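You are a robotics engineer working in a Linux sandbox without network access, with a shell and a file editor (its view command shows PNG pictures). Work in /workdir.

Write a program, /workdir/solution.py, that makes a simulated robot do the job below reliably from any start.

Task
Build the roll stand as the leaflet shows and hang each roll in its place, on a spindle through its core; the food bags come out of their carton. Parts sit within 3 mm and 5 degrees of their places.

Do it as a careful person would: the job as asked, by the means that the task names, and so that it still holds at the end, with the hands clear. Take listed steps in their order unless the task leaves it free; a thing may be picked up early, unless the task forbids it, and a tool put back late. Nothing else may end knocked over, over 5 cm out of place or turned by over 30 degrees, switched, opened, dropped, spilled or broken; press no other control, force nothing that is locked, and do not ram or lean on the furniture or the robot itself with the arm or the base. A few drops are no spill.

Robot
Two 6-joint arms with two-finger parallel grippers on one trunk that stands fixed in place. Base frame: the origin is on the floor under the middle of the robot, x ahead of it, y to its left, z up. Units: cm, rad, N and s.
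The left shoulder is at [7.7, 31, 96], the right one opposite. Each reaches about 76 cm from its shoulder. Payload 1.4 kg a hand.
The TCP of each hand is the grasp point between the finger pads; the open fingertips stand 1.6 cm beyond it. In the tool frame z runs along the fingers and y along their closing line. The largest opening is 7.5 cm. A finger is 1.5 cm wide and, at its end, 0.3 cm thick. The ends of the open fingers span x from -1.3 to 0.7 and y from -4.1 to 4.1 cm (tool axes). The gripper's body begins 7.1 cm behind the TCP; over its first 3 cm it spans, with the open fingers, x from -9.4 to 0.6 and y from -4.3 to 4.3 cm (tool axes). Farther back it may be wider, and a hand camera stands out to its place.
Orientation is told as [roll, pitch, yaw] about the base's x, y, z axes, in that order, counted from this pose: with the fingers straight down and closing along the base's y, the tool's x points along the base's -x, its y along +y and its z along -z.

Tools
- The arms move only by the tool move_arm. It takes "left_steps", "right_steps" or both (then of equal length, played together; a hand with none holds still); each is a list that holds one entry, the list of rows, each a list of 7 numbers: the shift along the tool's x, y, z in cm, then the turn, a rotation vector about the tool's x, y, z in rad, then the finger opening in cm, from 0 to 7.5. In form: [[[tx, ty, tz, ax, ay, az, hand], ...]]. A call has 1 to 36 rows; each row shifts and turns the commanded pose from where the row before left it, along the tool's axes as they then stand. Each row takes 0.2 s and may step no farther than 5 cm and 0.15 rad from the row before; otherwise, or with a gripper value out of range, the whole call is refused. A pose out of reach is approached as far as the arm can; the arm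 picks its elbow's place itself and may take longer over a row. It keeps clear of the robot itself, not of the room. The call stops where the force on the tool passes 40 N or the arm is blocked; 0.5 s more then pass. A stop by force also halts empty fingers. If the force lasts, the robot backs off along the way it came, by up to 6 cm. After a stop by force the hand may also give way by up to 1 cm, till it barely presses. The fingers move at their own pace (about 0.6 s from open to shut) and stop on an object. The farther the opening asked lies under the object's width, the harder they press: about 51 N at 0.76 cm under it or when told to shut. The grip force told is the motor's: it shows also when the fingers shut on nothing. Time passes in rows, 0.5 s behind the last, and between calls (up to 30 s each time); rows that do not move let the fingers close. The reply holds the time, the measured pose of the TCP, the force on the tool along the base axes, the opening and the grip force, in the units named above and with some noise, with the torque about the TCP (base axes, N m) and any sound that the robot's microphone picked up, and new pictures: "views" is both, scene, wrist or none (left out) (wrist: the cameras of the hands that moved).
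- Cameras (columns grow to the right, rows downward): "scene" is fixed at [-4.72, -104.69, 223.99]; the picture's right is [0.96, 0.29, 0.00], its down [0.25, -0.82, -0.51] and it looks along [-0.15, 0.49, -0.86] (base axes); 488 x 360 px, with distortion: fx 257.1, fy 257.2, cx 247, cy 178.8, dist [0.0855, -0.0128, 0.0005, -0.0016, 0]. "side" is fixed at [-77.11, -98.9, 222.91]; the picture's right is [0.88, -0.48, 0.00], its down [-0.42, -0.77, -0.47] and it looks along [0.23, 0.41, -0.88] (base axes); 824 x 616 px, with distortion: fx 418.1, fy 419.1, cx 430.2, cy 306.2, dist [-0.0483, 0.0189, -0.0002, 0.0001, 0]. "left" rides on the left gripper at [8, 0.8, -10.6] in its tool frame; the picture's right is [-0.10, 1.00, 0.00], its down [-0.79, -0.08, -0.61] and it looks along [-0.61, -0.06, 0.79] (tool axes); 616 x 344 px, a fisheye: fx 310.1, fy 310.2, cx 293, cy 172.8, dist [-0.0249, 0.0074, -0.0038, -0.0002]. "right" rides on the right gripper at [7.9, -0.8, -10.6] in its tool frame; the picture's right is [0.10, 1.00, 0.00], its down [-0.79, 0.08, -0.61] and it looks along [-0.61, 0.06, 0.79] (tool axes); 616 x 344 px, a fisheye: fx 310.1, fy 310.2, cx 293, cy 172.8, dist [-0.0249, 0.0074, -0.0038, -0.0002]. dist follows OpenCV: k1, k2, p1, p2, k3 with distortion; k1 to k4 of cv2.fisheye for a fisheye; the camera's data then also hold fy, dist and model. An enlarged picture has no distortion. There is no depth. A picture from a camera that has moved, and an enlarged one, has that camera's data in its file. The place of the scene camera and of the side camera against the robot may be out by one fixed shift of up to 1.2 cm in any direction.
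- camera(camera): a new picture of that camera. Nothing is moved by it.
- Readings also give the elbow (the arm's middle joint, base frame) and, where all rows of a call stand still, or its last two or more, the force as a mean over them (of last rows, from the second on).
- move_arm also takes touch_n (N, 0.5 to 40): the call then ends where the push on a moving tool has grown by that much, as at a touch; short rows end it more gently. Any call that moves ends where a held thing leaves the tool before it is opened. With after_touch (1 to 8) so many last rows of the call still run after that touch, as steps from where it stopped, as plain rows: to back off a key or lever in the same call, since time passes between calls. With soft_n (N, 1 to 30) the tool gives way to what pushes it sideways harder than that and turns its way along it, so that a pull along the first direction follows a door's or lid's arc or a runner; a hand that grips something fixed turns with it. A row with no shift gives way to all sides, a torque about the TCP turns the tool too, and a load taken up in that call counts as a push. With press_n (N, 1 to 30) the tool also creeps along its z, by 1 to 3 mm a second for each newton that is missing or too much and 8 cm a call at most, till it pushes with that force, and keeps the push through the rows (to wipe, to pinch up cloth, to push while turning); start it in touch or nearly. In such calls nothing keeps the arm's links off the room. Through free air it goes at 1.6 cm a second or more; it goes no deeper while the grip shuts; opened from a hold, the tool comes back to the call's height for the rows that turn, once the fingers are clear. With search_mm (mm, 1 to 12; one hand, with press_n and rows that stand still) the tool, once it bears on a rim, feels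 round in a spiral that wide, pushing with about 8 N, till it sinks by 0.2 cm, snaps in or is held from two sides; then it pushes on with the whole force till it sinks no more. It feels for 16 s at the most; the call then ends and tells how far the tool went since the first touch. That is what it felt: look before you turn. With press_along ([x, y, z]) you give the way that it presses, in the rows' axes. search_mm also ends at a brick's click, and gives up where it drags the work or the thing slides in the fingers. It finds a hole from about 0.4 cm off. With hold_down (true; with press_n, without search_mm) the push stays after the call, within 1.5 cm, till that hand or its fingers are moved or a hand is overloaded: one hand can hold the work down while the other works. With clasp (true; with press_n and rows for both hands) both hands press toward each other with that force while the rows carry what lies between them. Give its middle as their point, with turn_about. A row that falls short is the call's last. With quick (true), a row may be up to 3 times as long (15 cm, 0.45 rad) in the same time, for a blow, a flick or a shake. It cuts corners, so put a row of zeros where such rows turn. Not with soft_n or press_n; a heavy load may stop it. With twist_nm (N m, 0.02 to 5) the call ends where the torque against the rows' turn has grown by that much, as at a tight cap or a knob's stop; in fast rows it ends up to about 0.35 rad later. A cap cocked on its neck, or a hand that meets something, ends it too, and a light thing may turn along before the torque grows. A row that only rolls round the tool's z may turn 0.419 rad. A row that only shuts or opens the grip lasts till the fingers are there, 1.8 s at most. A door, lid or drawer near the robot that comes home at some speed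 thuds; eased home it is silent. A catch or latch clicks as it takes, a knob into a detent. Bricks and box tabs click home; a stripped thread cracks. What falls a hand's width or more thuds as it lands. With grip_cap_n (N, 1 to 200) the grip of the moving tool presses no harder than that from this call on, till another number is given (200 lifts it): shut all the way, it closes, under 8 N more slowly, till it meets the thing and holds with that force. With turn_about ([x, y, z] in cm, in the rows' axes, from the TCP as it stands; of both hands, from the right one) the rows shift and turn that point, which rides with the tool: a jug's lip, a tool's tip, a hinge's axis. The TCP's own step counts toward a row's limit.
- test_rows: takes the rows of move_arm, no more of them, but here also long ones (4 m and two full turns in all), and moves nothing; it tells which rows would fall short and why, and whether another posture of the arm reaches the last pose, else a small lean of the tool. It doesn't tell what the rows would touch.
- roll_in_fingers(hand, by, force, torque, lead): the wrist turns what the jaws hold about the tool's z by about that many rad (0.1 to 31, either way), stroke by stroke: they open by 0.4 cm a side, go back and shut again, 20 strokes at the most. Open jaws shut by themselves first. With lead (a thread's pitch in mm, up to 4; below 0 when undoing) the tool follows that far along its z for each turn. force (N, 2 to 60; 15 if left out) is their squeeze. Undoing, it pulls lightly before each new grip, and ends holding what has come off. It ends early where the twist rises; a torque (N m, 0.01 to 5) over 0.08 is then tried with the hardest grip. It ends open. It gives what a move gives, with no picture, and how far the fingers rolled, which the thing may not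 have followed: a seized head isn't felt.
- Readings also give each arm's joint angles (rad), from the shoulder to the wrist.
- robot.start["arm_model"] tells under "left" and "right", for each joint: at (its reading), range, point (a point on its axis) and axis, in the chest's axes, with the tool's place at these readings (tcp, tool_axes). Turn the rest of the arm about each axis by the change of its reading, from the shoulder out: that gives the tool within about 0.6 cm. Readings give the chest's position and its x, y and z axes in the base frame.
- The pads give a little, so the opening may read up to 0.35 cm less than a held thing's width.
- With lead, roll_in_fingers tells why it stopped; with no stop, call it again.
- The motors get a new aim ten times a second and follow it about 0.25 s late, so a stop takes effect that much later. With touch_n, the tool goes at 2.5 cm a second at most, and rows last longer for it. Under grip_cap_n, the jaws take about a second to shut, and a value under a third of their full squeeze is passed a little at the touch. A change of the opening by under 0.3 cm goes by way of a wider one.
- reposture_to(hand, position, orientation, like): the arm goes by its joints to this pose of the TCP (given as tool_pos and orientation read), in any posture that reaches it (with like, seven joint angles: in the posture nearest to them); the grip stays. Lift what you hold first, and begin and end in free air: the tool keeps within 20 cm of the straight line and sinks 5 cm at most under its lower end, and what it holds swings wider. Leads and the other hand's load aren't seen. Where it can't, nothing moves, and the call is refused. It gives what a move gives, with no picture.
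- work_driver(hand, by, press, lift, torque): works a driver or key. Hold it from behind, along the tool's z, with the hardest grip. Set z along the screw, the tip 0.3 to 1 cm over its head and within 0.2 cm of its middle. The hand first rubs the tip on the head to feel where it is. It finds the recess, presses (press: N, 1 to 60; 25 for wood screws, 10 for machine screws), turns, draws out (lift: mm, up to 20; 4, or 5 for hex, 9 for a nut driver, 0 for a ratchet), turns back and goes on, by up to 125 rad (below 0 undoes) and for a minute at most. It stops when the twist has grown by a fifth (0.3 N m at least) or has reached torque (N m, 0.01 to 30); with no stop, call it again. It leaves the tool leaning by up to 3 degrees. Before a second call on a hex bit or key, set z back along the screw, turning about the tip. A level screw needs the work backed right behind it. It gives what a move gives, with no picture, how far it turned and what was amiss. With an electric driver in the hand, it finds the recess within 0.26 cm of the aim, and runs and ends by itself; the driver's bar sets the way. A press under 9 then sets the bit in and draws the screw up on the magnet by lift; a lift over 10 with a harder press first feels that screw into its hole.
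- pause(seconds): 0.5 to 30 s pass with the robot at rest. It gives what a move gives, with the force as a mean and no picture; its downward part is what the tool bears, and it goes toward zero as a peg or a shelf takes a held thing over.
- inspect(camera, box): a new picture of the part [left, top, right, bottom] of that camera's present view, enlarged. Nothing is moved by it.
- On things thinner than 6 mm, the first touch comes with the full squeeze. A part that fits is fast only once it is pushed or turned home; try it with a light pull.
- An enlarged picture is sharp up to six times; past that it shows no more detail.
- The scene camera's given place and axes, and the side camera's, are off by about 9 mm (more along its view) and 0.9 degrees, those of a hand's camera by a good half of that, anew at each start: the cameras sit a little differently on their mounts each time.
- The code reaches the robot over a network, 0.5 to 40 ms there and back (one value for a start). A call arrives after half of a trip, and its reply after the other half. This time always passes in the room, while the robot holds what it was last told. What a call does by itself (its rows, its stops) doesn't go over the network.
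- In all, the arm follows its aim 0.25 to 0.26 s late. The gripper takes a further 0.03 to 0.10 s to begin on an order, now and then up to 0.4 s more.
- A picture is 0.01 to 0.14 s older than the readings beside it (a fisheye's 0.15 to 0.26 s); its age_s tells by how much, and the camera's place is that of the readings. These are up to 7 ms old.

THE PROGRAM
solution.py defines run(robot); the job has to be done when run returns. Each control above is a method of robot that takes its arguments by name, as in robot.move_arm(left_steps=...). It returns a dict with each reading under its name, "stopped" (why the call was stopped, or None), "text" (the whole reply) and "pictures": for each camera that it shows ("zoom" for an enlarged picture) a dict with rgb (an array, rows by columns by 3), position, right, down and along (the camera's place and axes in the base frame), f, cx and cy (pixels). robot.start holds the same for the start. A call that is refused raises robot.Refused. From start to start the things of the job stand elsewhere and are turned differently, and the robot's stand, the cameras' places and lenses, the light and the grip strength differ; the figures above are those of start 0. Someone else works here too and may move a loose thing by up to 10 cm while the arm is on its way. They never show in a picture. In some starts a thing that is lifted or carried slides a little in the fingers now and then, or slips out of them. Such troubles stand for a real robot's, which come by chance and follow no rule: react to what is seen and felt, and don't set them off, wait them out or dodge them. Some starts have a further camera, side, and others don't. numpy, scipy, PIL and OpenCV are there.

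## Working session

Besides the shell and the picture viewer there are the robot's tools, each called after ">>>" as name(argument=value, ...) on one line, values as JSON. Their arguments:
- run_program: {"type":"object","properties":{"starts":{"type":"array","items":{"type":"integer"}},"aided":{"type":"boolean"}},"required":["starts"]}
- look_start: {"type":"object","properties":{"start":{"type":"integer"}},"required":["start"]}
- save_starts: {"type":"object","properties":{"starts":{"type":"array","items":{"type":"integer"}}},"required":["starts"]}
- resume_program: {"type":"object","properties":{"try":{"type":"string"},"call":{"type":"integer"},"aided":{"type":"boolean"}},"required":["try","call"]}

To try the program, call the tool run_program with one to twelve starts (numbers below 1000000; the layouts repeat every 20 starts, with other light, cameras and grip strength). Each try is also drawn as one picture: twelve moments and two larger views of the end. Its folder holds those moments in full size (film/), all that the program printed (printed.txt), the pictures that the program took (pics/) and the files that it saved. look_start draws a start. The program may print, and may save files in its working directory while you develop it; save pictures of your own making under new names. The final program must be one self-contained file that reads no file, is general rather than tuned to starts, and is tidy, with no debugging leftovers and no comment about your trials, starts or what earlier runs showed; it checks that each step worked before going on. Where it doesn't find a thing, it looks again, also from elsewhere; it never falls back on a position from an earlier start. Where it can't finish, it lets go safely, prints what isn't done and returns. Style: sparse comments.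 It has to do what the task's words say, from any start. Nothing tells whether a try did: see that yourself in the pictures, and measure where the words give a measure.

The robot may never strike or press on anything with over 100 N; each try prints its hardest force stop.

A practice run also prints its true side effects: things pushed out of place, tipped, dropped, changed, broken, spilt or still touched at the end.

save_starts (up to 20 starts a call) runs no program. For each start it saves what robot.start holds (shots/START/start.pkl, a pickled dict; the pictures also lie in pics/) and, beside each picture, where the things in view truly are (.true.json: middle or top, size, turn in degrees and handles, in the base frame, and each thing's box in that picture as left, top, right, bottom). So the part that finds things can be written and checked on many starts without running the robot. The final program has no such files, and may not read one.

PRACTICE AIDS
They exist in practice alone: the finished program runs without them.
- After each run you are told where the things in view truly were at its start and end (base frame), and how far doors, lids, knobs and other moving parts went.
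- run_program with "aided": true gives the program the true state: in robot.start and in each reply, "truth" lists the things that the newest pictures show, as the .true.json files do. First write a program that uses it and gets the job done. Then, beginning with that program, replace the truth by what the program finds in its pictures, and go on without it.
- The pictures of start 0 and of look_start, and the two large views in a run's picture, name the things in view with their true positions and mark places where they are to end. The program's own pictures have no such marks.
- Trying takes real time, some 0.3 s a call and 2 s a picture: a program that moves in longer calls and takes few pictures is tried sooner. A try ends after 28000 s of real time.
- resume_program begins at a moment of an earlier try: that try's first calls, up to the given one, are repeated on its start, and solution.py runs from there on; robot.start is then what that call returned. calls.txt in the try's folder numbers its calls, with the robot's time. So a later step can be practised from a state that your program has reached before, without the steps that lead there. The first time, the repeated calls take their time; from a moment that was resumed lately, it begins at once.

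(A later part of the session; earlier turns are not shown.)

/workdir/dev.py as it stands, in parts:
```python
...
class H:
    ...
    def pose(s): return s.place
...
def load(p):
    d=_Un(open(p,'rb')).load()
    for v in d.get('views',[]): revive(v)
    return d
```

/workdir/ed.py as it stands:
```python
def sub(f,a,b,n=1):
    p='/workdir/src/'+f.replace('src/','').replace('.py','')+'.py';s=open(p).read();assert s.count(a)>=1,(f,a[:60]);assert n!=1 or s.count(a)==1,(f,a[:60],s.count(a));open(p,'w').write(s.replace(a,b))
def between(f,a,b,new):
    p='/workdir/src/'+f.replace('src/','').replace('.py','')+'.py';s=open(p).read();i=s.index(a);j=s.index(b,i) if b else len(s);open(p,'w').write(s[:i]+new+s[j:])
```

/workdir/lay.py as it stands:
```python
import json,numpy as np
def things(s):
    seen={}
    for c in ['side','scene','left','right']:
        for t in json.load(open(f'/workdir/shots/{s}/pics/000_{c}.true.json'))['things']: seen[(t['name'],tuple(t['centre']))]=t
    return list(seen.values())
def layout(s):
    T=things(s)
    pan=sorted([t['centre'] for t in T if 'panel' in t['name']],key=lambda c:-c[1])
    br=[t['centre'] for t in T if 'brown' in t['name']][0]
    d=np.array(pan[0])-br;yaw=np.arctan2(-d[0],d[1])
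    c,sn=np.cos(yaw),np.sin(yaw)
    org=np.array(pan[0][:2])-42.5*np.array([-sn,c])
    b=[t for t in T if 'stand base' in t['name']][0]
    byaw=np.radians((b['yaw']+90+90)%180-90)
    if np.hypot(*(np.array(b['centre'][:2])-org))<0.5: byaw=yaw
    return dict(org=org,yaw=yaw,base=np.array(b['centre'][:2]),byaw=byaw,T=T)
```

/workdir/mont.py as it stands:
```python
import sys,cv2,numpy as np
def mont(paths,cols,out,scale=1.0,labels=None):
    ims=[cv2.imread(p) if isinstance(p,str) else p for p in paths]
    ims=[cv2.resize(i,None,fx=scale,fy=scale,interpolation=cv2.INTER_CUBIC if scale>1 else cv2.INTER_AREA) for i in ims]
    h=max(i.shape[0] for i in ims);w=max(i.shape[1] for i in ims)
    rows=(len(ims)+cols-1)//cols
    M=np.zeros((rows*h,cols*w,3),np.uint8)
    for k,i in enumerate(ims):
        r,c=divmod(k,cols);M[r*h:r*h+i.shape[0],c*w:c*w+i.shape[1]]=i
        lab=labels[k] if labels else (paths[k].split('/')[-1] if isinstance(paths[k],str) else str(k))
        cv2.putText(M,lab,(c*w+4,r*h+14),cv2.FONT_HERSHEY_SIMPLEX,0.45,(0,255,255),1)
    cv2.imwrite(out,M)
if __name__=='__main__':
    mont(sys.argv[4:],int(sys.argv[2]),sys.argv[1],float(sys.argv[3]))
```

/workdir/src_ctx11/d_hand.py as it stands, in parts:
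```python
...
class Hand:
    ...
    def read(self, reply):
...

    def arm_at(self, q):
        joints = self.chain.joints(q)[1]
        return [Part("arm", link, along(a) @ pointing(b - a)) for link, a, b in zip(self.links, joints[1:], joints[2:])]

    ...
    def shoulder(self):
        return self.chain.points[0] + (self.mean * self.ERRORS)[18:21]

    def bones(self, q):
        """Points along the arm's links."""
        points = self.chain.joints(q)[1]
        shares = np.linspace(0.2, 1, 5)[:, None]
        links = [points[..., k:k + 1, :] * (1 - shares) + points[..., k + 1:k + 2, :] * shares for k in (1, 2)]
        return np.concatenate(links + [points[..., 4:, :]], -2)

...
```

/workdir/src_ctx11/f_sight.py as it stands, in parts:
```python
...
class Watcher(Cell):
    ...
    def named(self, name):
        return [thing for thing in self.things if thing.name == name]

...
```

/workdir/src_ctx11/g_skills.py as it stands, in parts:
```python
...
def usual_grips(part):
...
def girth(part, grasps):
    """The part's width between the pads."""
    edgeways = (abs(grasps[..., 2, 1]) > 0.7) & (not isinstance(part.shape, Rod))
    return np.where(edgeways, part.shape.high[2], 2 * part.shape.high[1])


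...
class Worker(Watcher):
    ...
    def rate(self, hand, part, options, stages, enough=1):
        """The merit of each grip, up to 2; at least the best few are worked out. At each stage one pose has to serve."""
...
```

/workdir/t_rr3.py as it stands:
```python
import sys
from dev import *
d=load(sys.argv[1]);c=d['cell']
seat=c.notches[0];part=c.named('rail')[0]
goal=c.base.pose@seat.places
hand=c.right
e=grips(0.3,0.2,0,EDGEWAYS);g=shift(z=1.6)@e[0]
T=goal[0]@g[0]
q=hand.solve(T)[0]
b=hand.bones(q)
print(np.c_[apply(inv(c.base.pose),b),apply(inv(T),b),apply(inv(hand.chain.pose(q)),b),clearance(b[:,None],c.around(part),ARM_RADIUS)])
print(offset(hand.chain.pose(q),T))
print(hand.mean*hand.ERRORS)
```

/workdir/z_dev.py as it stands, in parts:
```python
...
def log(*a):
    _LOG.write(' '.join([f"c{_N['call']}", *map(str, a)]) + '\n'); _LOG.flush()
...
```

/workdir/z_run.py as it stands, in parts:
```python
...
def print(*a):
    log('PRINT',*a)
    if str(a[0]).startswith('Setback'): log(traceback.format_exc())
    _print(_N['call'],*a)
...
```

```bash
cd /workdir && cat > e.py <<'E'
from ed import *
sub('d_hand','''    def arm_at(self, q):
        joints = self.chain.joints(q)[1]
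''','''    def skeleton(self, q):
        """Where a point on each joint's axis truly lies."""
        errors = self.mean * self.ERRORS
        points = self.chain.joints(q + errors[:6])[1]
        return points + errors[18:21] + np.cross(errors[21:24], points - self.chain.points[0])

    def arm_at(self, q):
        joints = self.skeleton(q)
''')
sub('d_hand','''        points = self.chain.joints(q)[1]
        shares =''','''        points = self.skeleton(q)
        shares =''')
sub('d_hand','return self.chain.points[0] + (self.mean * self.ERRORS)[18:21]','return self.skeleton(self.q)[0]')
E
python3 e.py; python3 t_rr3.py runs/028_start127/step126.pkl | head -14; grep -n "shoulder()" src/*.py
cat > t_rr4.py <<'E'
import sys,re
from dev import *
for f in sorted(glob.glob('runs/02[78]_start*')):
    L=open(f+'/log.txt').read()
    m=re.search(r'(\d+)\s+fill rear rail',L)
    if not m: continue
    d=load(f+f'/step{int(m[1]):03d}.pkl');c=d['cell']
    seat=c.notches[0];part=c.named('rail')[0]
    goal=c.base.pose@seat.places
    out=[]
    for hand in c.hands:
        g,cost=usual_grips(part)
        m=c.rate(hand,part,(g,cost),[goal],np.inf);e=(m+cost)/2
        ed=girth(part,g)>2
        out.append(f"{hand.name} face {e[~ed].max():5.2f} edge {e[ed].max():5.2f} n {np.isfinite(m).sum():3d} sh {(hand.mean*hand.ERRORS)[[18,19,23]]}")
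    print(f[5:],' | '.join(out))
E
python3 t_rr4.py
```

```text
[[-41.07 -12.85  23.63  13.15 -11.99 -53.07  12.42  -9.64 -56.01  -3.13]
 [-36.79 -10.74  25.91  11.04 -14.27 -48.79  10.74 -12.21 -51.71   1.38]
 [-32.51  -8.64  28.19   8.94 -16.55 -44.51   9.05 -14.79 -47.41   5.88]
 [-28.23  -6.54  30.47   6.84 -18.83 -40.23   7.37 -17.36 -43.11   7.5 ]
 [-23.95  -4.44  32.75   4.74 -21.11 -35.95   5.68 -19.94 -38.81   7.5 ]
 [-21.34  -3.19  28.6    3.49 -16.96 -33.34   4.33 -15.99 -35.97   7.5 ]
 [-18.74  -1.94  24.46   2.24 -12.82 -30.74   2.98 -12.04 -33.13   7.5 ]
 [-16.13  -0.69  20.32   0.99  -8.68 -28.13   1.62  -8.1  -30.29   7.5 ]
 [-13.53   0.56  16.18  -0.26  -4.54 -25.53   0.27  -4.15 -27.45   7.5 ]
 [-10.93   1.8   12.04  -1.5   -0.4  -22.93  -1.08  -0.2  -24.61   5.05]
 [ -4.33   5.06  16.09  -4.76  -4.45 -16.33  -3.66  -4.7  -18.     3.45]
 [ -0.74   5.04  12.18  -4.74  -0.54 -12.74  -3.68  -0.94 -14.26   1.28]]
[ 1.79 -0.56 -1.81  0.04  0.06  0.07]
[-0.01 -0.01 -0.   -0.04  0.    0.05  0.    0.01  0.    0.01  0.02 -0.    0.24 -0.05 -0.3   0.   -0.    0.01 -2.48  2.01 -0.16 -0.   -0.01 -0.05  0.02 -0.01  0.05  0.
src/f_sight.py:155:        bearing = np.arctan2(*(middle - hand.shoulder())[1::-1])
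src/f_sight.py:373:        hand = min(hands or self.hands, key=lambda h: np.linalg.norm(patch.mean(0) - h.shoulder()) + 25 * bool(h.held))
src/f_sight.py:411:        left, right = self.left.shoulder(), self.right.shoulder()
src/h_job.py:82:        ends = sorted(ends_of(part), key=lambda end: np.linalg.norm(end[0] - hand.shoulder()))
027_start101 left face  1.00 edge  0.45 n  28 sh [ 0.02 -0.09  0.01] | right face  -inf edge  0.45 n   8 sh [ 1.81 -0.04  0.02]
027_start102 left face  -inf edge  0.45 n   8 sh [ 0.59  0.6  -0.02] | right face  -inf edge  0.45 n   8 sh [-0.21  0.26 -0.03]
027_start103 left face  -inf edge  0.45 n   8 sh [ 0.27  0.21 -0.02] | right face  -inf edge  0.45 n   8 sh [ 0.53  0.11 -0.02]
027_start104 left face  1.00 edge  0.45 n  24 sh [ 0.22 -0.59  0.01] | right face  -inf edge  0.45 n   8 sh [-0.04 -0.58  0.01]
027_start105 left face  -inf edge  0.45 n   8 sh [ 1.72  0.41 -0.03] | right face  -inf edge  0.45 n   8 sh [-1.62  0.42 -0.03]
027_start108 left face  -inf edge  0.45 n   8 sh [ 0.43 -0.57  0.01] | right face  -inf edge  0.45 n   8 sh [-0.63 -1.07 -0.  ]
027_start109 left face  1.00 edge  -inf n 180 sh [-0.42 -0.74  0.02] | right face  1.00 edge  0.45 n  44 sh [ 2.19 -0.82  0.01]
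027_start111 left face  -inf edge  0.45 n   8 sh [ 0.8   0.73 -0.02] | right face  -inf edge  -inf n   0 sh [-0.54  0.56 -0.02]
027_start112 left face  -inf edge  -inf n   0 sh [ 1.03 -1.18  0.02] | right face  -inf edge  0.45 n   8 sh [ 1.35 -1.08  0.03]
027_start114 left face  -inf edge  0.45 n   8 sh [-1.38  0.93  0.02] | right face  1.00 edge  0.45 n  26 sh [-0.01  1.35  0.02]
027_start116 left face  -inf edge  0.45 n   8 sh [-0.18 -0.36  0.01] | right face  0.98 edge  0.45 n  16 sh [ 2.25 -0.48  0.  ]
027_start119 left face  1.00 edge  0.45 n  90 sh [-0.41 -1.1   0.03] | right face  1.00 edge  -inf n 176 sh [ 2.35 -0.65  0.04]
028_start114 left face  -inf edge  0.45 n   8 sh [ 0.05 -0.65  0.01] | right face  1.00 edge  0.45 n  32 sh [ 1.42 -0.47  0.01]
028_start120 left face  -inf edge  0.44 n   8 sh [ 1.39 -1.53  0.04] | right face  -inf edge  0.45 n   8 sh [ 2.83 -2.14  0.02]
028_start122 left face  -inf edge  0.45 n   8 sh [ 0.61  1.01 -0.02] | right face  -inf edge  0.45 n   8 sh [-0.27  0.63 -0.03]
028_start126 left face  -inf edge  0.45 n   8 sh [-0.02  0.3  -0.  ] | right face  -inf edge  0.45 n   8 sh [ 0.09 -0.37 -0.02]
028_start127 left face  -inf edge  -inf n   0 sh [ 1.59  2.11 -0.05] | right face  -inf edge  0.45 n  10 sh [-2.48  2.01 -0.05]
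028_start129 left face  1.00 edge  -inf n 178 sh [-0.34 -0.93  0.03] | right face  1.00 edge  0.45 n  42 sh [ 2.37 -1.21  0.03]
028_start130 left face  0.70 edge  0.45 n  10 sh [-0.05 -0.89  0.01] | right face  1.00 edge  -inf n  36 sh [ 0.48 -0.36  0.03]
028_start133 left face  -inf edge  0.45 n   8 sh [ 1.03  0.51 -0.02] | right face  -inf edge  0.45 n   6 sh [-1.27  0.87 -0.01]
028_start134 left face  -inf edge  0.45 n   8 sh [ 0.06 -1.16  0.02] | right face  1.00 edge  0.45 n  32 sh [ 2.   -0.78  0.02]
028_start135 left face  -inf edge  0.45 n   8 sh [ 0.03 -0.09 -0.  ] | right face  1.00 edge  -inf n 178 sh [ 0.18 -0.32 -0.01]
028_start137 left face  -inf edge  0.45 n   8 sh [ 0.72  0.   -0.01] | right face  -inf edge  0.45 n   8 sh [-0.18 -0.29 -0.01]
028_start138 left face  -inf edge  0.45 n   8 sh [-0.29 -2.31  0.04] | right face  -inf edge  0.44 n   8 sh [ 2.48 -2.16  0.05]
```

```bash
cd /workdir; python3 lg.py 028_start133 1 340 372 | cut -c1-200; python3 lg.py 028_start135 1 62 90 | cut -c1-200
```

```text
== runs/028_start133/log.txt
340 go right (29.8,-14.5,81|-156,19,-80) ->  off (0.15,0.17,0.14|0.2,-0.1,0.3) F -1,2,2 w 7.51
342 seek right white
343 fit67 1.2s 614:0.84
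343 fit68 1.2s 633:0.84
343 RELOCATE white (0,0,0|0,0,0) -> False
343 watch right
345 fit69 0.5s 440:0.74
345 fit70 0.5s 441:0.75
345 RELOCATE white (0,0,0|0,0,0) -> False
345 watch right
347 fit71 1.8s 353:0.76
347 fit72 1.7s 352:0.82
347 RELOCATE white (0,0,0|0,0,0) -> False
347 watch right
349 fit73 0.9s 778:0.82
349 WRONG white (-8.1,-51.9,0.8) tilt 0 h 4.0 err (-11.3,38.6,-0.2|7.3) -> True -> True
349 go right (30.2,-14.6,80.3|-156,18,-80) ->  off (0,0,-0.05|-0.1,0.4,-0.2) F 1,0,3 w 7.51
351 fit74 0.8s 605:0.82
353 slide right (32,-14.8,75.9|-156,18,-80)
354 reply stopped in row 5 (right hand): the force on the tool changed by as much as was asked; the commanded pose now lies on the row's line, as far along as the tool got ["stopped in row 5 (right ha
354 slide right (30.1,-14.6,80.3|-156,18,-80) ->  off (0.39,0.05,0.01|0.1,-0.5,0.2) F 0,-2,-2 w 7.51
355 forget white
355 !! load the fingers met something on their way to the white
355 PRINT Setback: the fingers met something on their way to the white.
355 RECOVER 1 t=829
357 seek left base
358 fit75 1.3s 387:0.92
358 watch left
360 fit76 1.0s 855:0.78
360 find white
360 scan
361 park left
362 watch right
364 fit77 0.5s 484:0.72
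364 scan
365 watch right
367 fit78 1.2s 430:0.80
367 scan
368 park right
369 watch left
371 fit79 1.2s 660:0.75
371 scan
372 watch right
== runs/028_start135/log.txt
63 seek left panel
64 fit49 0.5s 527:0.98
66 slide left (39,35.1,79.3|-180,52,-178) ->  off (0.05,0.03,-0.02|-0.2,0,0) F 0,0,3 w 4.47
68 lift left
68 slide left (39,35.1,83.3|-180,52,-178) ->  off (-0.46,-0.06,-0.45|0,1.1,0.1) F 1,2,-5 w 0.91
69 insert left left panel
69 go left (57.7,4.5,84.9|180,52,93) ->  off (1.24,0.28,0.96|-0.7,-2.9,0.6) F -5,1,0 w 0.91
70 watch right
71 align left (0.5,11.2,5.3|0,-2,0) 0.50
77 MOVED roll stand leaflet 28.7,-23,13.3 tilt 0 near 28.4,-21.9,13.3
77 fit50 4.1s 265:0.90 594:0.66
77 fit51 6.0s 275:0.89 576:0.68
77 !! align the panel does not show over its place
77 PRINT Setback: the panel does not show over its place.
77 RECOVER 1 t=228
79 seek right panel
80 fit52 1.7s 587:0.66 269:0.91
80 fit53 1.2s 589:0.67 272:0.88
80 RELOCATE panel (-1.44,0.64,-4.44|4.6,7.9,0.6) -> False
80 watch right
82 fit54 4.3s 724:0.95 272:0.95
82 seek right base
83 fit55 2.2s 717:0.95
83 STEP t=253
83 fill left panel
83 insert left left panel
83 go left (57.7,4.3,88|-171,59,100)
83 park right ->  off (-3.01,-0.83,-2.04|0.7,9.4,-0.5) F -6,2,-2 w 0.91
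85 watch right
86 align left (0.5,11.2,5.3|0,-2,0) 0.50
90 fit56 4.1s 271:0.93 569:0.93
```

```bash
cd /workdir && cat src/i_rolls.py
```

```text
# ---------------------------------------------------------------- the rolls

SPINS = np.linspace(-1, 1, 21)
IN_CARTON = shift(-5.7, 0, 2.25)
HALF_OUT, DRAWN = shift(-9.8, 0, 2.25), shift(CARTON.low[0] - ROLL_HALF - 1.0, 0, 2.45)
SPINDLE_GRIPS = grips((-12.3, -6.1), (0.4, 1.1, 1.4), LEANS[3:], (-0.6, -0.3, 0, 0.3, 0.6), best=(-12.3, 0.6), weights=(0.08, 1.5))
END_GRIP = grips(-12.3, 0.4, 0.7)[0][0]
SECOND_XS = (-6.5, -6, -5.5, -5, -4.5, -4)
IN_CORE = spread(0.6, 0.12, 0.06, 0, 0.1, 0.5)


class Berth(Slot):
    """Where a roll hangs on its spindle."""

    def __init__(self, name, x, seat):
        super().__init__(f"{name} roll", name, shift(x, 0, FLOOR + seat + SPINDLE_R - CORE_PLAY) @ ACROSS)
        self.depth = panel_top(x + 1) - seat

    def spun(self):
        """The hanging roll's poses, turned about its axis."""
        return (self.places[:, None] @ turn(X, SPINS)).reshape(-1, 4, 4)


def draw_grips(place, xs):
    """Grips on a roll at this place in the carton that keep the fingers off the carton's mouth."""
    grasps, cost = grips(xs, 0.4, LEANS, best=(xs[-1], 0.45))
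    keep = clearance(apply(place @ grasps, finger_skin(4.0)), [Part("carton", CARTON, shift())]) > 1.1
    return grasps[keep], cost[keep]


class Hanger(Builder):
    """Threads the rolls on their spindles and hangs them."""

    def __init__(self, robot):
        super().__init__(robot)
        self.berths = [Berth(*item) for item in zip(ROLLS, SPINDLE_X[::-1], SPINDLE_SEATS[::-1])]
        self.slots, self.carton = self.slots + self.berths, None

    def vacate(self, slot):
        if slot in self.berths and slot.parts:
            roll, spindle = slot.parts
            spindle.put(spindle.pose, roll)
        super().vacate(slot)

    def rest(self, spindle, roll):
        """Lets the spindle lie on the bottom of the core. Returns how far it is off the roll's middle."""
        x = (inv(roll.pose) @ spindle.pose)[0, 3]
        spindle.put(unspun(roll.pose) @ shift(x, 0, -CORE_PLAY), roll)
        return x

    def show(self, hand, near):
        """Goes to a pose near this one at which each camera sees the other hand's load well."""
        other = self.other(hand)
        poses = along(RANDOM.uniform(-13, 13, (900, 3))) @ near
        q, room = hand.solve(poses)
        merit = -0.02 * apart(near, poses) - 0.1 * self.overhang(poses @ hand.held.place)
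        for viewer, viewer_at, holder, holder_at in ((hand, poses, other, other.pose), (other, other.pose, hand, poses)):
            p = apply(inv(viewer_at @ viewer.camera.place) @ holder_at @ holder.held.place, holder.held.shape.skin[::5])
            free = in_sight(viewer.camera.pose, p.reshape(-1, 3), self.limbs(viewer)).reshape(p.shape[:2])
            merit += np.log((viewer.lens.shows(p, 10) * free * np.minimum(1, 20 / np.linalg.norm(p, axis=2))).mean(1) + 0.03)
        order = np.argsort(-merit + 99 * (room < 0.05))[:80]
        self.go(hand, poses[order[np.argmax(self.gaps(hand, q[order]) > 3)]])

    def review(self, *parts):
        """Searches for parts that may have pivoted in the fingers."""
        views = self.look(self.hands).views
        for part in parts:
            self.relocate(part, views, 0.03)

    def line_up(self, roll, grasp, start):
        """Holds the roll where the left hand, with this grip, can run a spindle into it from this far off.

        Returns the spindle's axes in the roll's, and how near to the middle the hands let it get.
        """
        axes, xs = turn(Z, np.pi) @ turn(X, np.linspace(-1.75, 1.75, 11)), np.arange(0, -8.5, -0.1)
        tools = (roll.pose @ axes[:, None] @ shift(xs) @ grasp).reshape(-1, 4, 4)
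        fingers = finger_skin(4 * SPINDLE_R)
        free = clearance(apply(tools, fingers), [roll], far=1.0) > 0.2
        free &= clearance(apply(tools, np.vstack([fingers, PALM.skin])), self.right.body, far=2.5) > 2.1
        free = free.reshape(len(axes), -1)
        axes, stops = axes[free.any(1)], xs[free[free.any(1)].argmax(1)]
        axes, stops = np.tile(axes, (3, 1, 1)), np.maximum(np.r_[stops, stops - 0.4, stops - 2], xs[-1])
        ways = axes[:, None] @ shift(np.linspace(-start - 2, stops, 4).T) @ grasp
        holds = np.tile(inv(roll.place), (len(ways), 1, 1, 1))
        found = len(ways) and self.meeting((self.right, holds), (self.left, ways), 0.8 * stops)
        if not found:
            raise Trouble(f"the hands find no place to thread the {roll.name} roll")
        pose, way = found
        if self.left.held:
            self.go(self.left, pose @ ways[way, 0])
        self.go(self.right, self.carrying(self.right, pose))
        return axes[way], stops[way]

    def run_in(self, roll, spindle, axis, stop):
        """Pushes the held spindle along the core up to the stop, and leaves it there."""
        hand = self.left
        end, rested = raised(roll.pose @ axis @ shift(stop), -0.2), self.right.pose
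        while apart(spindle.pose, end, 0) > 1.5:
            share = min(1.0, 9.0 / apart(spindle.pose, end, 0))
            target = self.carrying(hand, nudge(end, (1 - share) * offset(end, spindle.pose) * np.eye(6)[0]))
            self.slide(hand, target, pace=0.9, free=False)
            if apart(hand.pose, target, 10) > 1.8 or apart(self.right.pose, rested, 10) > 1.4:
                self.slide(hand, self.carrying(hand, roll.pose @ axis @ shift(-27)), pace=1.0, free=False)
                self.show(hand, self.carrying(hand, roll.pose @ axis @ shift(-18)))
                self.review(roll, spindle)
                raise Trouble(f"the spindle does not run into the {roll.name} roll")
        self.slide(hand, self.carrying(hand, end), pace=0.4, free=False)
        self.let_go(hand, roll)
        spindle.doubt = IN_CORE
        return self.rest(spindle, roll)

    def aim(self, roll, spindle, place):
        """Brings the held spindle to this place before the core. Tells whether its tip shows in line with that."""
        self.go(self.left, self.carrying(self.left, roll.pose @ place))
        for _ in range(3):
            self.settle(self.left, self.carrying(self.left, roll.pose @ place), 0.25, 22)
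            if not self.examine(self.hands, {roll: 0.25 * unsure(roll), spindle: 0.5 * unsure(spindle)}):
                return False
            if np.hypot(*apply(inv(roll.pose) @ spindle.pose, [SPINDLE_HALF, 0, 0])[1:]) < 0.35:
                break
        return True

    def thread(self, roll, spindle):
        start = ROLL_HALF + SPINDLE_HALF + 3.0
        self.forward(roll)
        self.forward(spindle)
        axis, stop = self.line_up(roll, inv(spindle.place), start)
        for attempt in range(4):
            self.show(self.left, self.carrying(self.left, roll.pose @ axis @ shift(8 - start)))
            fit = self.recheck(self.hands, {roll: unsure(roll), spindle: unsure(spindle)})
            if not fit:
                self.review(roll, spindle)
            elif (attempt > 1 or fit.support([spindle])[0] > 45) and self.aim(roll, spindle, axis @ shift(-start)):
                return self.run_in(roll, spindle, axis, stop)
        raise Trouble(f"the {roll.name} roll or its spindle has shifted in the fingers")

    def centre(self, roll, spindle):
        """Takes the spindle by the end that stands out, with a slimmer grip, and pushes it on."""
        axis, stop = self.line_up(roll, END_GRIP, abs(self.rest(spindle, roll)) + 3)
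        x = self.rest(spindle, roll)
        spindle.put(along(-CORE_PLAY * Z) @ roll.pose @ shift(x) @ axis, roll)
        self.take(self.left, spindle, END_GRIP)
        return self.run_in(roll, spindle, axis, stop)

    def hang(self, hand, berth):
        roll, observer = hand.held, self.other(hand)
        spindle, = self.contents(roll)
        ease = self.ease(hand, roll, self.base.pose @ berth.spun(), inv(roll.place))
        side, spin = divmod(np.argmax(2 * ease - 0.5 * np.tile(abs(SPINS), 2)), len(SPINS))
        place, clear, eyes = berth.places[side], 2 * CORE_PLAY + berth.depth, []
        self.reframe(roll, roll.pose @ turn(X, -SPINS[spin]))

        def at(x, z):
            return self.carrying(hand, self.base.pose @ place @ shift(x, 0, z))

        def observe():
            spots = [grid((6, 10, 12, 13), (-1, 1), (2.3, 4)), grid((10.5, 12.2, 13), (-0.6, 0.6), 1.0)]
            self.watch(observer, [apply(self.base.pose @ place, np.column_stack(spot)) for spot in spots], span=(18, 28),
                       steep=0.6, across=self.base.pose[:3, 1], unlike=eyes,
                       avoid=hand.ghost(at(0, 0)) + [Part("", roll.shape, place, self.base)])
            eyes.append(observer.camera.pose)

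        self.go(hand, at(0, clear + 2.5))
        observe()
        self.rest(spindle, roll)
        doubts = {roll: unsure(roll), spindle: IN_CORE, self.base: NUDGED}
        self.align(hand, raised(place, clear + 1.2), 0.4, doubts)
        for attempt in range(6):
            off = self.rest(spindle, roll)
            x = np.clip(-off, -0.45, 0.45)
            if offset(self.base.pose @ place, roll.pose)[2] > clear:
                self.settle(hand, at(x, clear + 0.6), 0.15, way=-0.5 * Z)
            else:
                self.settle(hand, at(x, 2 * CORE_PLAY + 0.7), 0.1, 3, way=-0.4 * Z)
            self.slide(hand, at(x, CORE_PLAY), pace=0.5, free=False)
            off += offset(self.base.pose @ place, roll.pose)[0]
            spindle.put(self.base.pose @ place @ shift(off, 0, CORE_PLAY), self.base)
            for again in (True, True, False):
                fit = self.examine([hand, observer], {roll: 0.3 * unsure(roll), spindle: IN_PLACE, self.base: 4 * SEEN})
                gauged = fit and fit.doubt(spindle)[0, 0] < 0.1 ** 2
                if gauged or not again:
                    break
                observe()
            ends = apply(inv(self.base.pose @ place) @ spindle.pose, [(-GROOVE_Y, 0, 0), (GROOVE_Y, 0, 0)]) - (0, 0, CORE_PLAY)
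            seated = fit and np.abs(ends[:, 1:]).max() < 0.55
            if seated and (not gauged or abs(ends[:, 0].mean()) < 0.11 + 0.02 * attempt):
                break
            if seated:
                self.slide(hand, at(np.clip(ends[:, 0].mean(), -0.45, 0.45), CORE_PLAY), pace=0.4, free=False)
            self.rest(spindle, roll)
            self.slide(hand, raised(hand.pose, CORE_PLAY + 0.9 if seated else clear + 0.5), pace=0.6, free=False)
            if not seated:
                self.align(hand, raised(place, clear + 1.2), 0.3, doubts)
        else:
            self.slide(hand, raised(hand.pose, clear + 1))
            raise Trouble(f"the spindle of the {berth.label} does not settle in its slots")
        for attempt in range(4):
            self.settle(hand, at(0, 0.3), 0.07, 2, way=-0.4 * Z)
            self.examine([hand, observer], {roll: 0.1 * unsure(roll), self.base: 2 * SEEN})
            if abs(offset(self.base.pose @ place, roll.pose)[0]) < 0.08 + 0.02 * attempt:
                break
        self.let_go(hand, self.base)
        roll.place = place @ shift(offset(place, roll.place)[0])
        berth.parts = {roll: place, spindle: raised(place, CORE_PLAY)}
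        self.audit(berth, [observer, hand])

    def in_carton(self, part):
        """Whether a part reaches into the carton."""
        return (self.carton in self.things and part.name == "white"
                and clearance(apply(part.pose, part.shape.skin)[None], [self.carton])[0] < -0.4)

    def stow(self, roll):
        roll.holder, roll.place = self.carton, shift(apply(inv(self.carton.pose), roll.pose[:3, 3])[0], *IN_CARTON[1:3, 3])

    def strokes(self, roll, goals):
        """The merit and the grip of each stroke that draws the roll out: by its end at first, then near its middle."""
        if self.way_out(self.carton.pose[None])[0] < 0.4:
            return [NO_WAY]
        here, half_out, drawn = (self.carton.pose @ place[None] for place in (roll.place, HALF_OUT, DRAWN))
        if roll.place[0, 3] < HALF_OUT[0, 3] + 0.6:
            return [self.choose(self.right, roll, draw_grips(roll.place, SECOND_XS), [here, drawn, *goals])]
        return [self.choose(self.right, roll, draw_grips(roll.place, (-9, -8.5)), [here, half_out]),
                self.choose(self.right, roll, draw_grips(HALF_OUT, SECOND_XS), [half_out, drawn, *goals])]

    def way_out(self, poses):
        """With the carton at each of these poses, how far the roll stays from other things as it comes out."""
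        skin = apply(np.array([DRAWN, raised(DRAWN, 4)]), ROLLS["white"].skin).reshape(-1, 3)
        return clearance(apply(poses, skin), self.obstacles(self.carton), far=1.5)

    def carton_place(self, roll, goals):
        """A free place near by at which the roll can be drawn out."""
        carton = self.carton
        x, y, yaw = RANDOM.uniform((-6, -42, -0.8), (9, -24, 2.0), (4000, 3)).T
        here, places = carton.place, flat_pose(x, y, 0, yaw)
        places = places[clearance(apply(self.board.pose @ places, carton.shape.skin), self.obstacles(carton), far=1.0) > 0.9]
        places = places[self.way_out(self.board.pose @ places) > 0.8]
        feet = apply(places, box(CARTON.low[0], CARTON.high[0], -2.7, 2.7, 0, 0))
        places = places[(ground(feet[..., 0] - 0.5, feet[..., 1] - 0.5) == 0).all(1)]
        ease = self.ease(self.right, roll, (self.board.pose @ places @ DRAWN)[:, None], draw_grips(HALF_OUT, [-5.5])[0][::3]).max(1)
        ways = [NO_WAY]
        toil = 0.02 * apart(here, places, 10) + 0.1 * self.overhang(self.board.pose @ places @ DRAWN)
        for k in np.argsort(toil - 1.2 * ease)[:60:3]:
            place = places[k]
            carton.place = place
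            merit = min(merit for merit, _ in self.strokes(roll, goals))
            carton.place = here
            ways.append((min(merit, self.carton_grip(place)[0]) - toil[k], place))
        return best_of(ways)[1]

    def carton_grip(self, place):
        stages = [self.carton.pose[None], (self.board.pose @ place)[None]]
        return self.choose(self.right, self.carton, usual_grips(self.carton), stages)

    def move_carton(self, place):
        merit, grasp = NO_WAY if place is None else self.carton_grip(place)
        if np.isinf(merit):
            raise Trouble("the carton cannot be moved")
        self.take(self.right, self.carton, grasp)
        self.lift(self.right)
        self.put_down(self.right, place[None])

    def unpack(self, roll, goals):
        """Draws the roll out of its carton, which is first set where there is room for that."""
        hand, carton = self.right, self.carton
        if min(merit for merit, _ in self.strokes(roll, goals)) < 0.5:
            self.move_carton(self.carton_place(roll, goals))
        for _ in range(3):
            (merit, grasp), *more = self.strokes(roll, goals)
            if np.isinf(merit):
                break
            self.take(hand, roll, grasp)
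            start, end = hand.pose, carton.pose @ (raised(HALF_OUT, 0.15) @ shift(-0.2) if more else DRAWN)
            self.watch(self.left, ends_of(carton), span=(26, 45), avoid=hand.ghost(self.carrying(hand, end)))
            self.slide(hand, raised(start, 0.15), self.carrying(hand, end), pace=0.8)
            if not self.recheck(self.hands, {carton: FOUND}) or apart(roll.pose, end, 5) > 1.5:
                self.slide(hand, raised(start, 0.15), pace=0.8)
                self.let_go(hand, carton)
                self.forget(carton)
                raise Trouble("the food bags do not come out of their carton")
            if not more:
                return self.lift(hand)
            self.let_go(hand, carton)
            self.stow(roll)
        raise Trouble("the food bags cannot be reached in their carton")

    def load(self, berth):
        """Brings a roll and a spindle together and hangs them."""
        if not self.named(berth.name):
            raise Trouble(f"the {berth.label} is missing")
        (roll,), goals = self.named(berth.name), [self.base.pose @ berth.spun()]
        if self.right.held is roll and not self.serves(self.right, goals):
            self.put_back(self.right)
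        if self.packed(roll):
            self.unpack(roll, goals)
        errands = [(roll, self.plan(roll, usual_grips(roll), goals, [self.right])[1])]
        if not self.contents(roll):
            free = [spindle for spindle in self.named("spindle") if spindle.holder in self.hands] or [
                spindle for spindle in self.named("spindle") if spindle.holder in (self.board, self.base) and not self.slot_of(spindle)]
            if not free:
                raise Trouble("a spindle is missing")
            _, steps, spindle = best_of([(*self.plan(spindle, SPINDLE_GRIPS, [], [self.left]), spindle) for spindle in free])
            errands.append((spindle, steps))
        for part, steps in sorted(errands, key=lambda errand: -len(errand[1] or ())):
            self.fetch(part, steps)
        if not self.contents(roll):
            self.thread(roll, self.left.held)
        spindle, = self.contents(roll)
        self.forward(roll)
        if self.rest(spindle, roll) > 0.9:
            self.centre(roll, spindle)
        self.hang(self.right, berth)
```

```bash
cd /workdir && python3 lg.py 028_start133 1 322 341 | cut -c1-200;  python3 lg.py 028_start133 1 372 420 | cut -c1-200; python3 mont.py v/a.png 2 0.8 runs/028_start133/fit067.jpg runs/028_start133/fit069.jpg runs/028_start133/fit073.jpg runs/028_start133/fit074.jpg
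```

```text
== runs/028_start133/log.txt
322 fit62 2.8s 493:0.76 380:0.92 253:0.93
322 EXAM True 3 blue 0.44 sd 0.03 spindle 0.09 sd 0.04
325 fit63 2.0s 482:0.74 346:0.95 263:0.92
325 EXAM True 3 blue 0.13 sd 0.02 spindle -0.18 sd 0.03
327 slide right (48.4,-1.4,83.6|-174,26,-87) ->  off (0,-0.04,0.09|0,0,0) F -3,-2,-1 w 3.61
329 MOVED roll spindle -2.9,0,8.3 tilt 45 near 2.8,0,9.5
330 fit64 2.1s 359:0.87 345:0.93 246:0.95
330 EXAM True 3 blue 0.18 sd 0.02 spindle -0.05 sd 0.03
334 fit65 3.1s 362:0.83 362:0.94 259:0.95
334 EXAM True 3 blue 0.02 sd 0.02
334 RELEASE blue (-2.74,0.02,8.04|-0.1,-0.1,90) F 2,0,0
334 let_go right base
336 slide right (48,-1.6,87.6|-174,26,-87) ->  off (0.19,0.02,0.17|0.4,-0.6,-0.1) F -2,-1,-2 w 4.59
337 audit blue roll
338 MOVED blue cling film roll -3,0,7.6 tilt 4 near 0,-26.2,1.8
339 fit66 1.8s 388:0.91 507:0.76 255:0.95
339 EXAM True 3 blue 0.04 sd 0.02 spindle -0.05 sd 0.03
339 STEP t=780
339 load white roll
339 TAKE right white x-3.0 z0.3 l0.4 s-0.4
340 go right (29.8,-14.5,81|-156,19,-80) ->  off (0.15,0.17,0.14|0.2,-0.1,0.3) F -1,2,2 w 7.51
== runs/028_start133/log.txt
372 watch right
374 fit80 1.8s 302:0.88
374 scan
375 watch right
377 fit81 0.3s 180:0.93
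377 scan
378 watch left
380 fit82 0.6s 428:0.84
380 scan
381 watch left
383 fit83 0.4s 278:0.93
383 scan
384 watch left
386 fit84 0.9s 104:1.00
386 FOUND white (-8.1,-51.9,0.8|0,0,173)
386 STEP t=955
386 load white roll
386 TAKE right white x-3.0 z0.3 l0.2 s0.0
387 go right (41.3,-49.8,81.8|-180,11,174) ->  off (0.19,0.12,0.05|-0.1,-0.1,0.5) F 2,-1,-2 w 7.51
389 seek right white
390 fit85 0.8s 304:0.85
392 slide right (41.1,-49.9,76.1|-180,11,174) ->  off (0.02,-0.07,-0.03|0,0.1,-0.1) F 0,1,0 w 6.0
394 lift right
394 slide right (41.2,-49.9,79.1|180,12,174) ->  off (-0.43,0.31,-0.78|0.7,0.9,-0.1) F -4,3,-2 w 4.04
395 TAKE left spindle x-12.3 z0.4 l0.8 s0.0
396 go left (38.7,19.6,86.4|-180,46,-179) ->  off (-0.07,0.16,0.01|0.2,-0.2,0) F 5,-1,-1 w 7.47
398 seek left spindle
399 fit86 0.7s 644:0.85
399 RELOCATE spindle (0,-0.01,-0.15|0,-0.1,0) -> True -> True
401 slide left (38.7,19.6,77|180,46,-179) ->  off (-0.11,-0.04,0.1|0.2,0.2,-0.1) F 0,0,2 w 2.68
404 lift left
404 slide left (38.6,19.6,79.9|-180,46,-179) ->  off (-0.08,-0.01,-0.15|-0.1,0.1,-0.1) F 0,0,-2 w 1.09
405 thread white spindle
405 line_up white (-12.4,0,0.4|-180,46,-180) 26.04
405 go left (44.1,21,92.2|169,45,82) ->  off (0.22,0.04,0.03|0.3,-0.4,0.3) F 4,1,2 w 1.09
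406 go right (44,-22.4,92|-131,8,-81) ->  off (-0.35,-0.36,-0.4|-0.5,1.3,-0.2) F 0,0,-4 w 4.04
407 show left (43.9,10.6,91.5|170,46,83)
407 go left (52.8,-1.6,97.3|170,46,83) ->  off (-0.02,0.22,-0.06|0,0.1,-0.1) F -11,5,-4 w 1.09
409 fit87 1.1s 444:0.78 389:0.88
409 aim white spindle (26,0,0|-40,0,180)
409 go left (43.9,18.4,90.8|170,47,83) ->  off (0.17,-0.02,-0.02|0.1,-0.1,0) F -3,0,0 w 1.09
412 fit88 3.8s 524:0.80 296:0.87 476:0.84
412 AIM True 3 tip 13.04,-0.16,-0.36 (51, 0.9642864910283919) sd 0.2,0.3,0.67
416 fit89 5.8s 514:0.80 295:0.85 486:0.81
416 AIM True 3 tip 13,0.1,-0.02 (51, 0.927554235710191) sd 0.21,0.33,0.81 -> True
416 run_in white spindle (0,0,0|-40,0,180) 0.00
416 slide left (43.8,9.2,91|170,47,83) ->  off (-0.09,0.1,-0.01|0.2,0.3,0) F -5,3,0 w 1.09
417 slide left (43.8,0.3,91.1|170,47,83) ->  off (-0.18,0.11,-0.14|0.3,0.3,0) F -2,1,1 w 1.09
418 slide left (43.8,-7.9,91.3|170,47,83) ->  off (0.08,0.27,-0.03|0.3,0.2,0.4) F -8,6,-1 w 1.09
419 slide left (43.8,-7.9,91.3|170,47,83) ->  off (0.1,0.12,-0.02|0.1,0,0.1) F -8,5,-1 w 1.09
420 RELEASE spindle (0.12,0.08,-0.27|0.3,61.7,-169) F -8,5,-1
420 let_go left white
```

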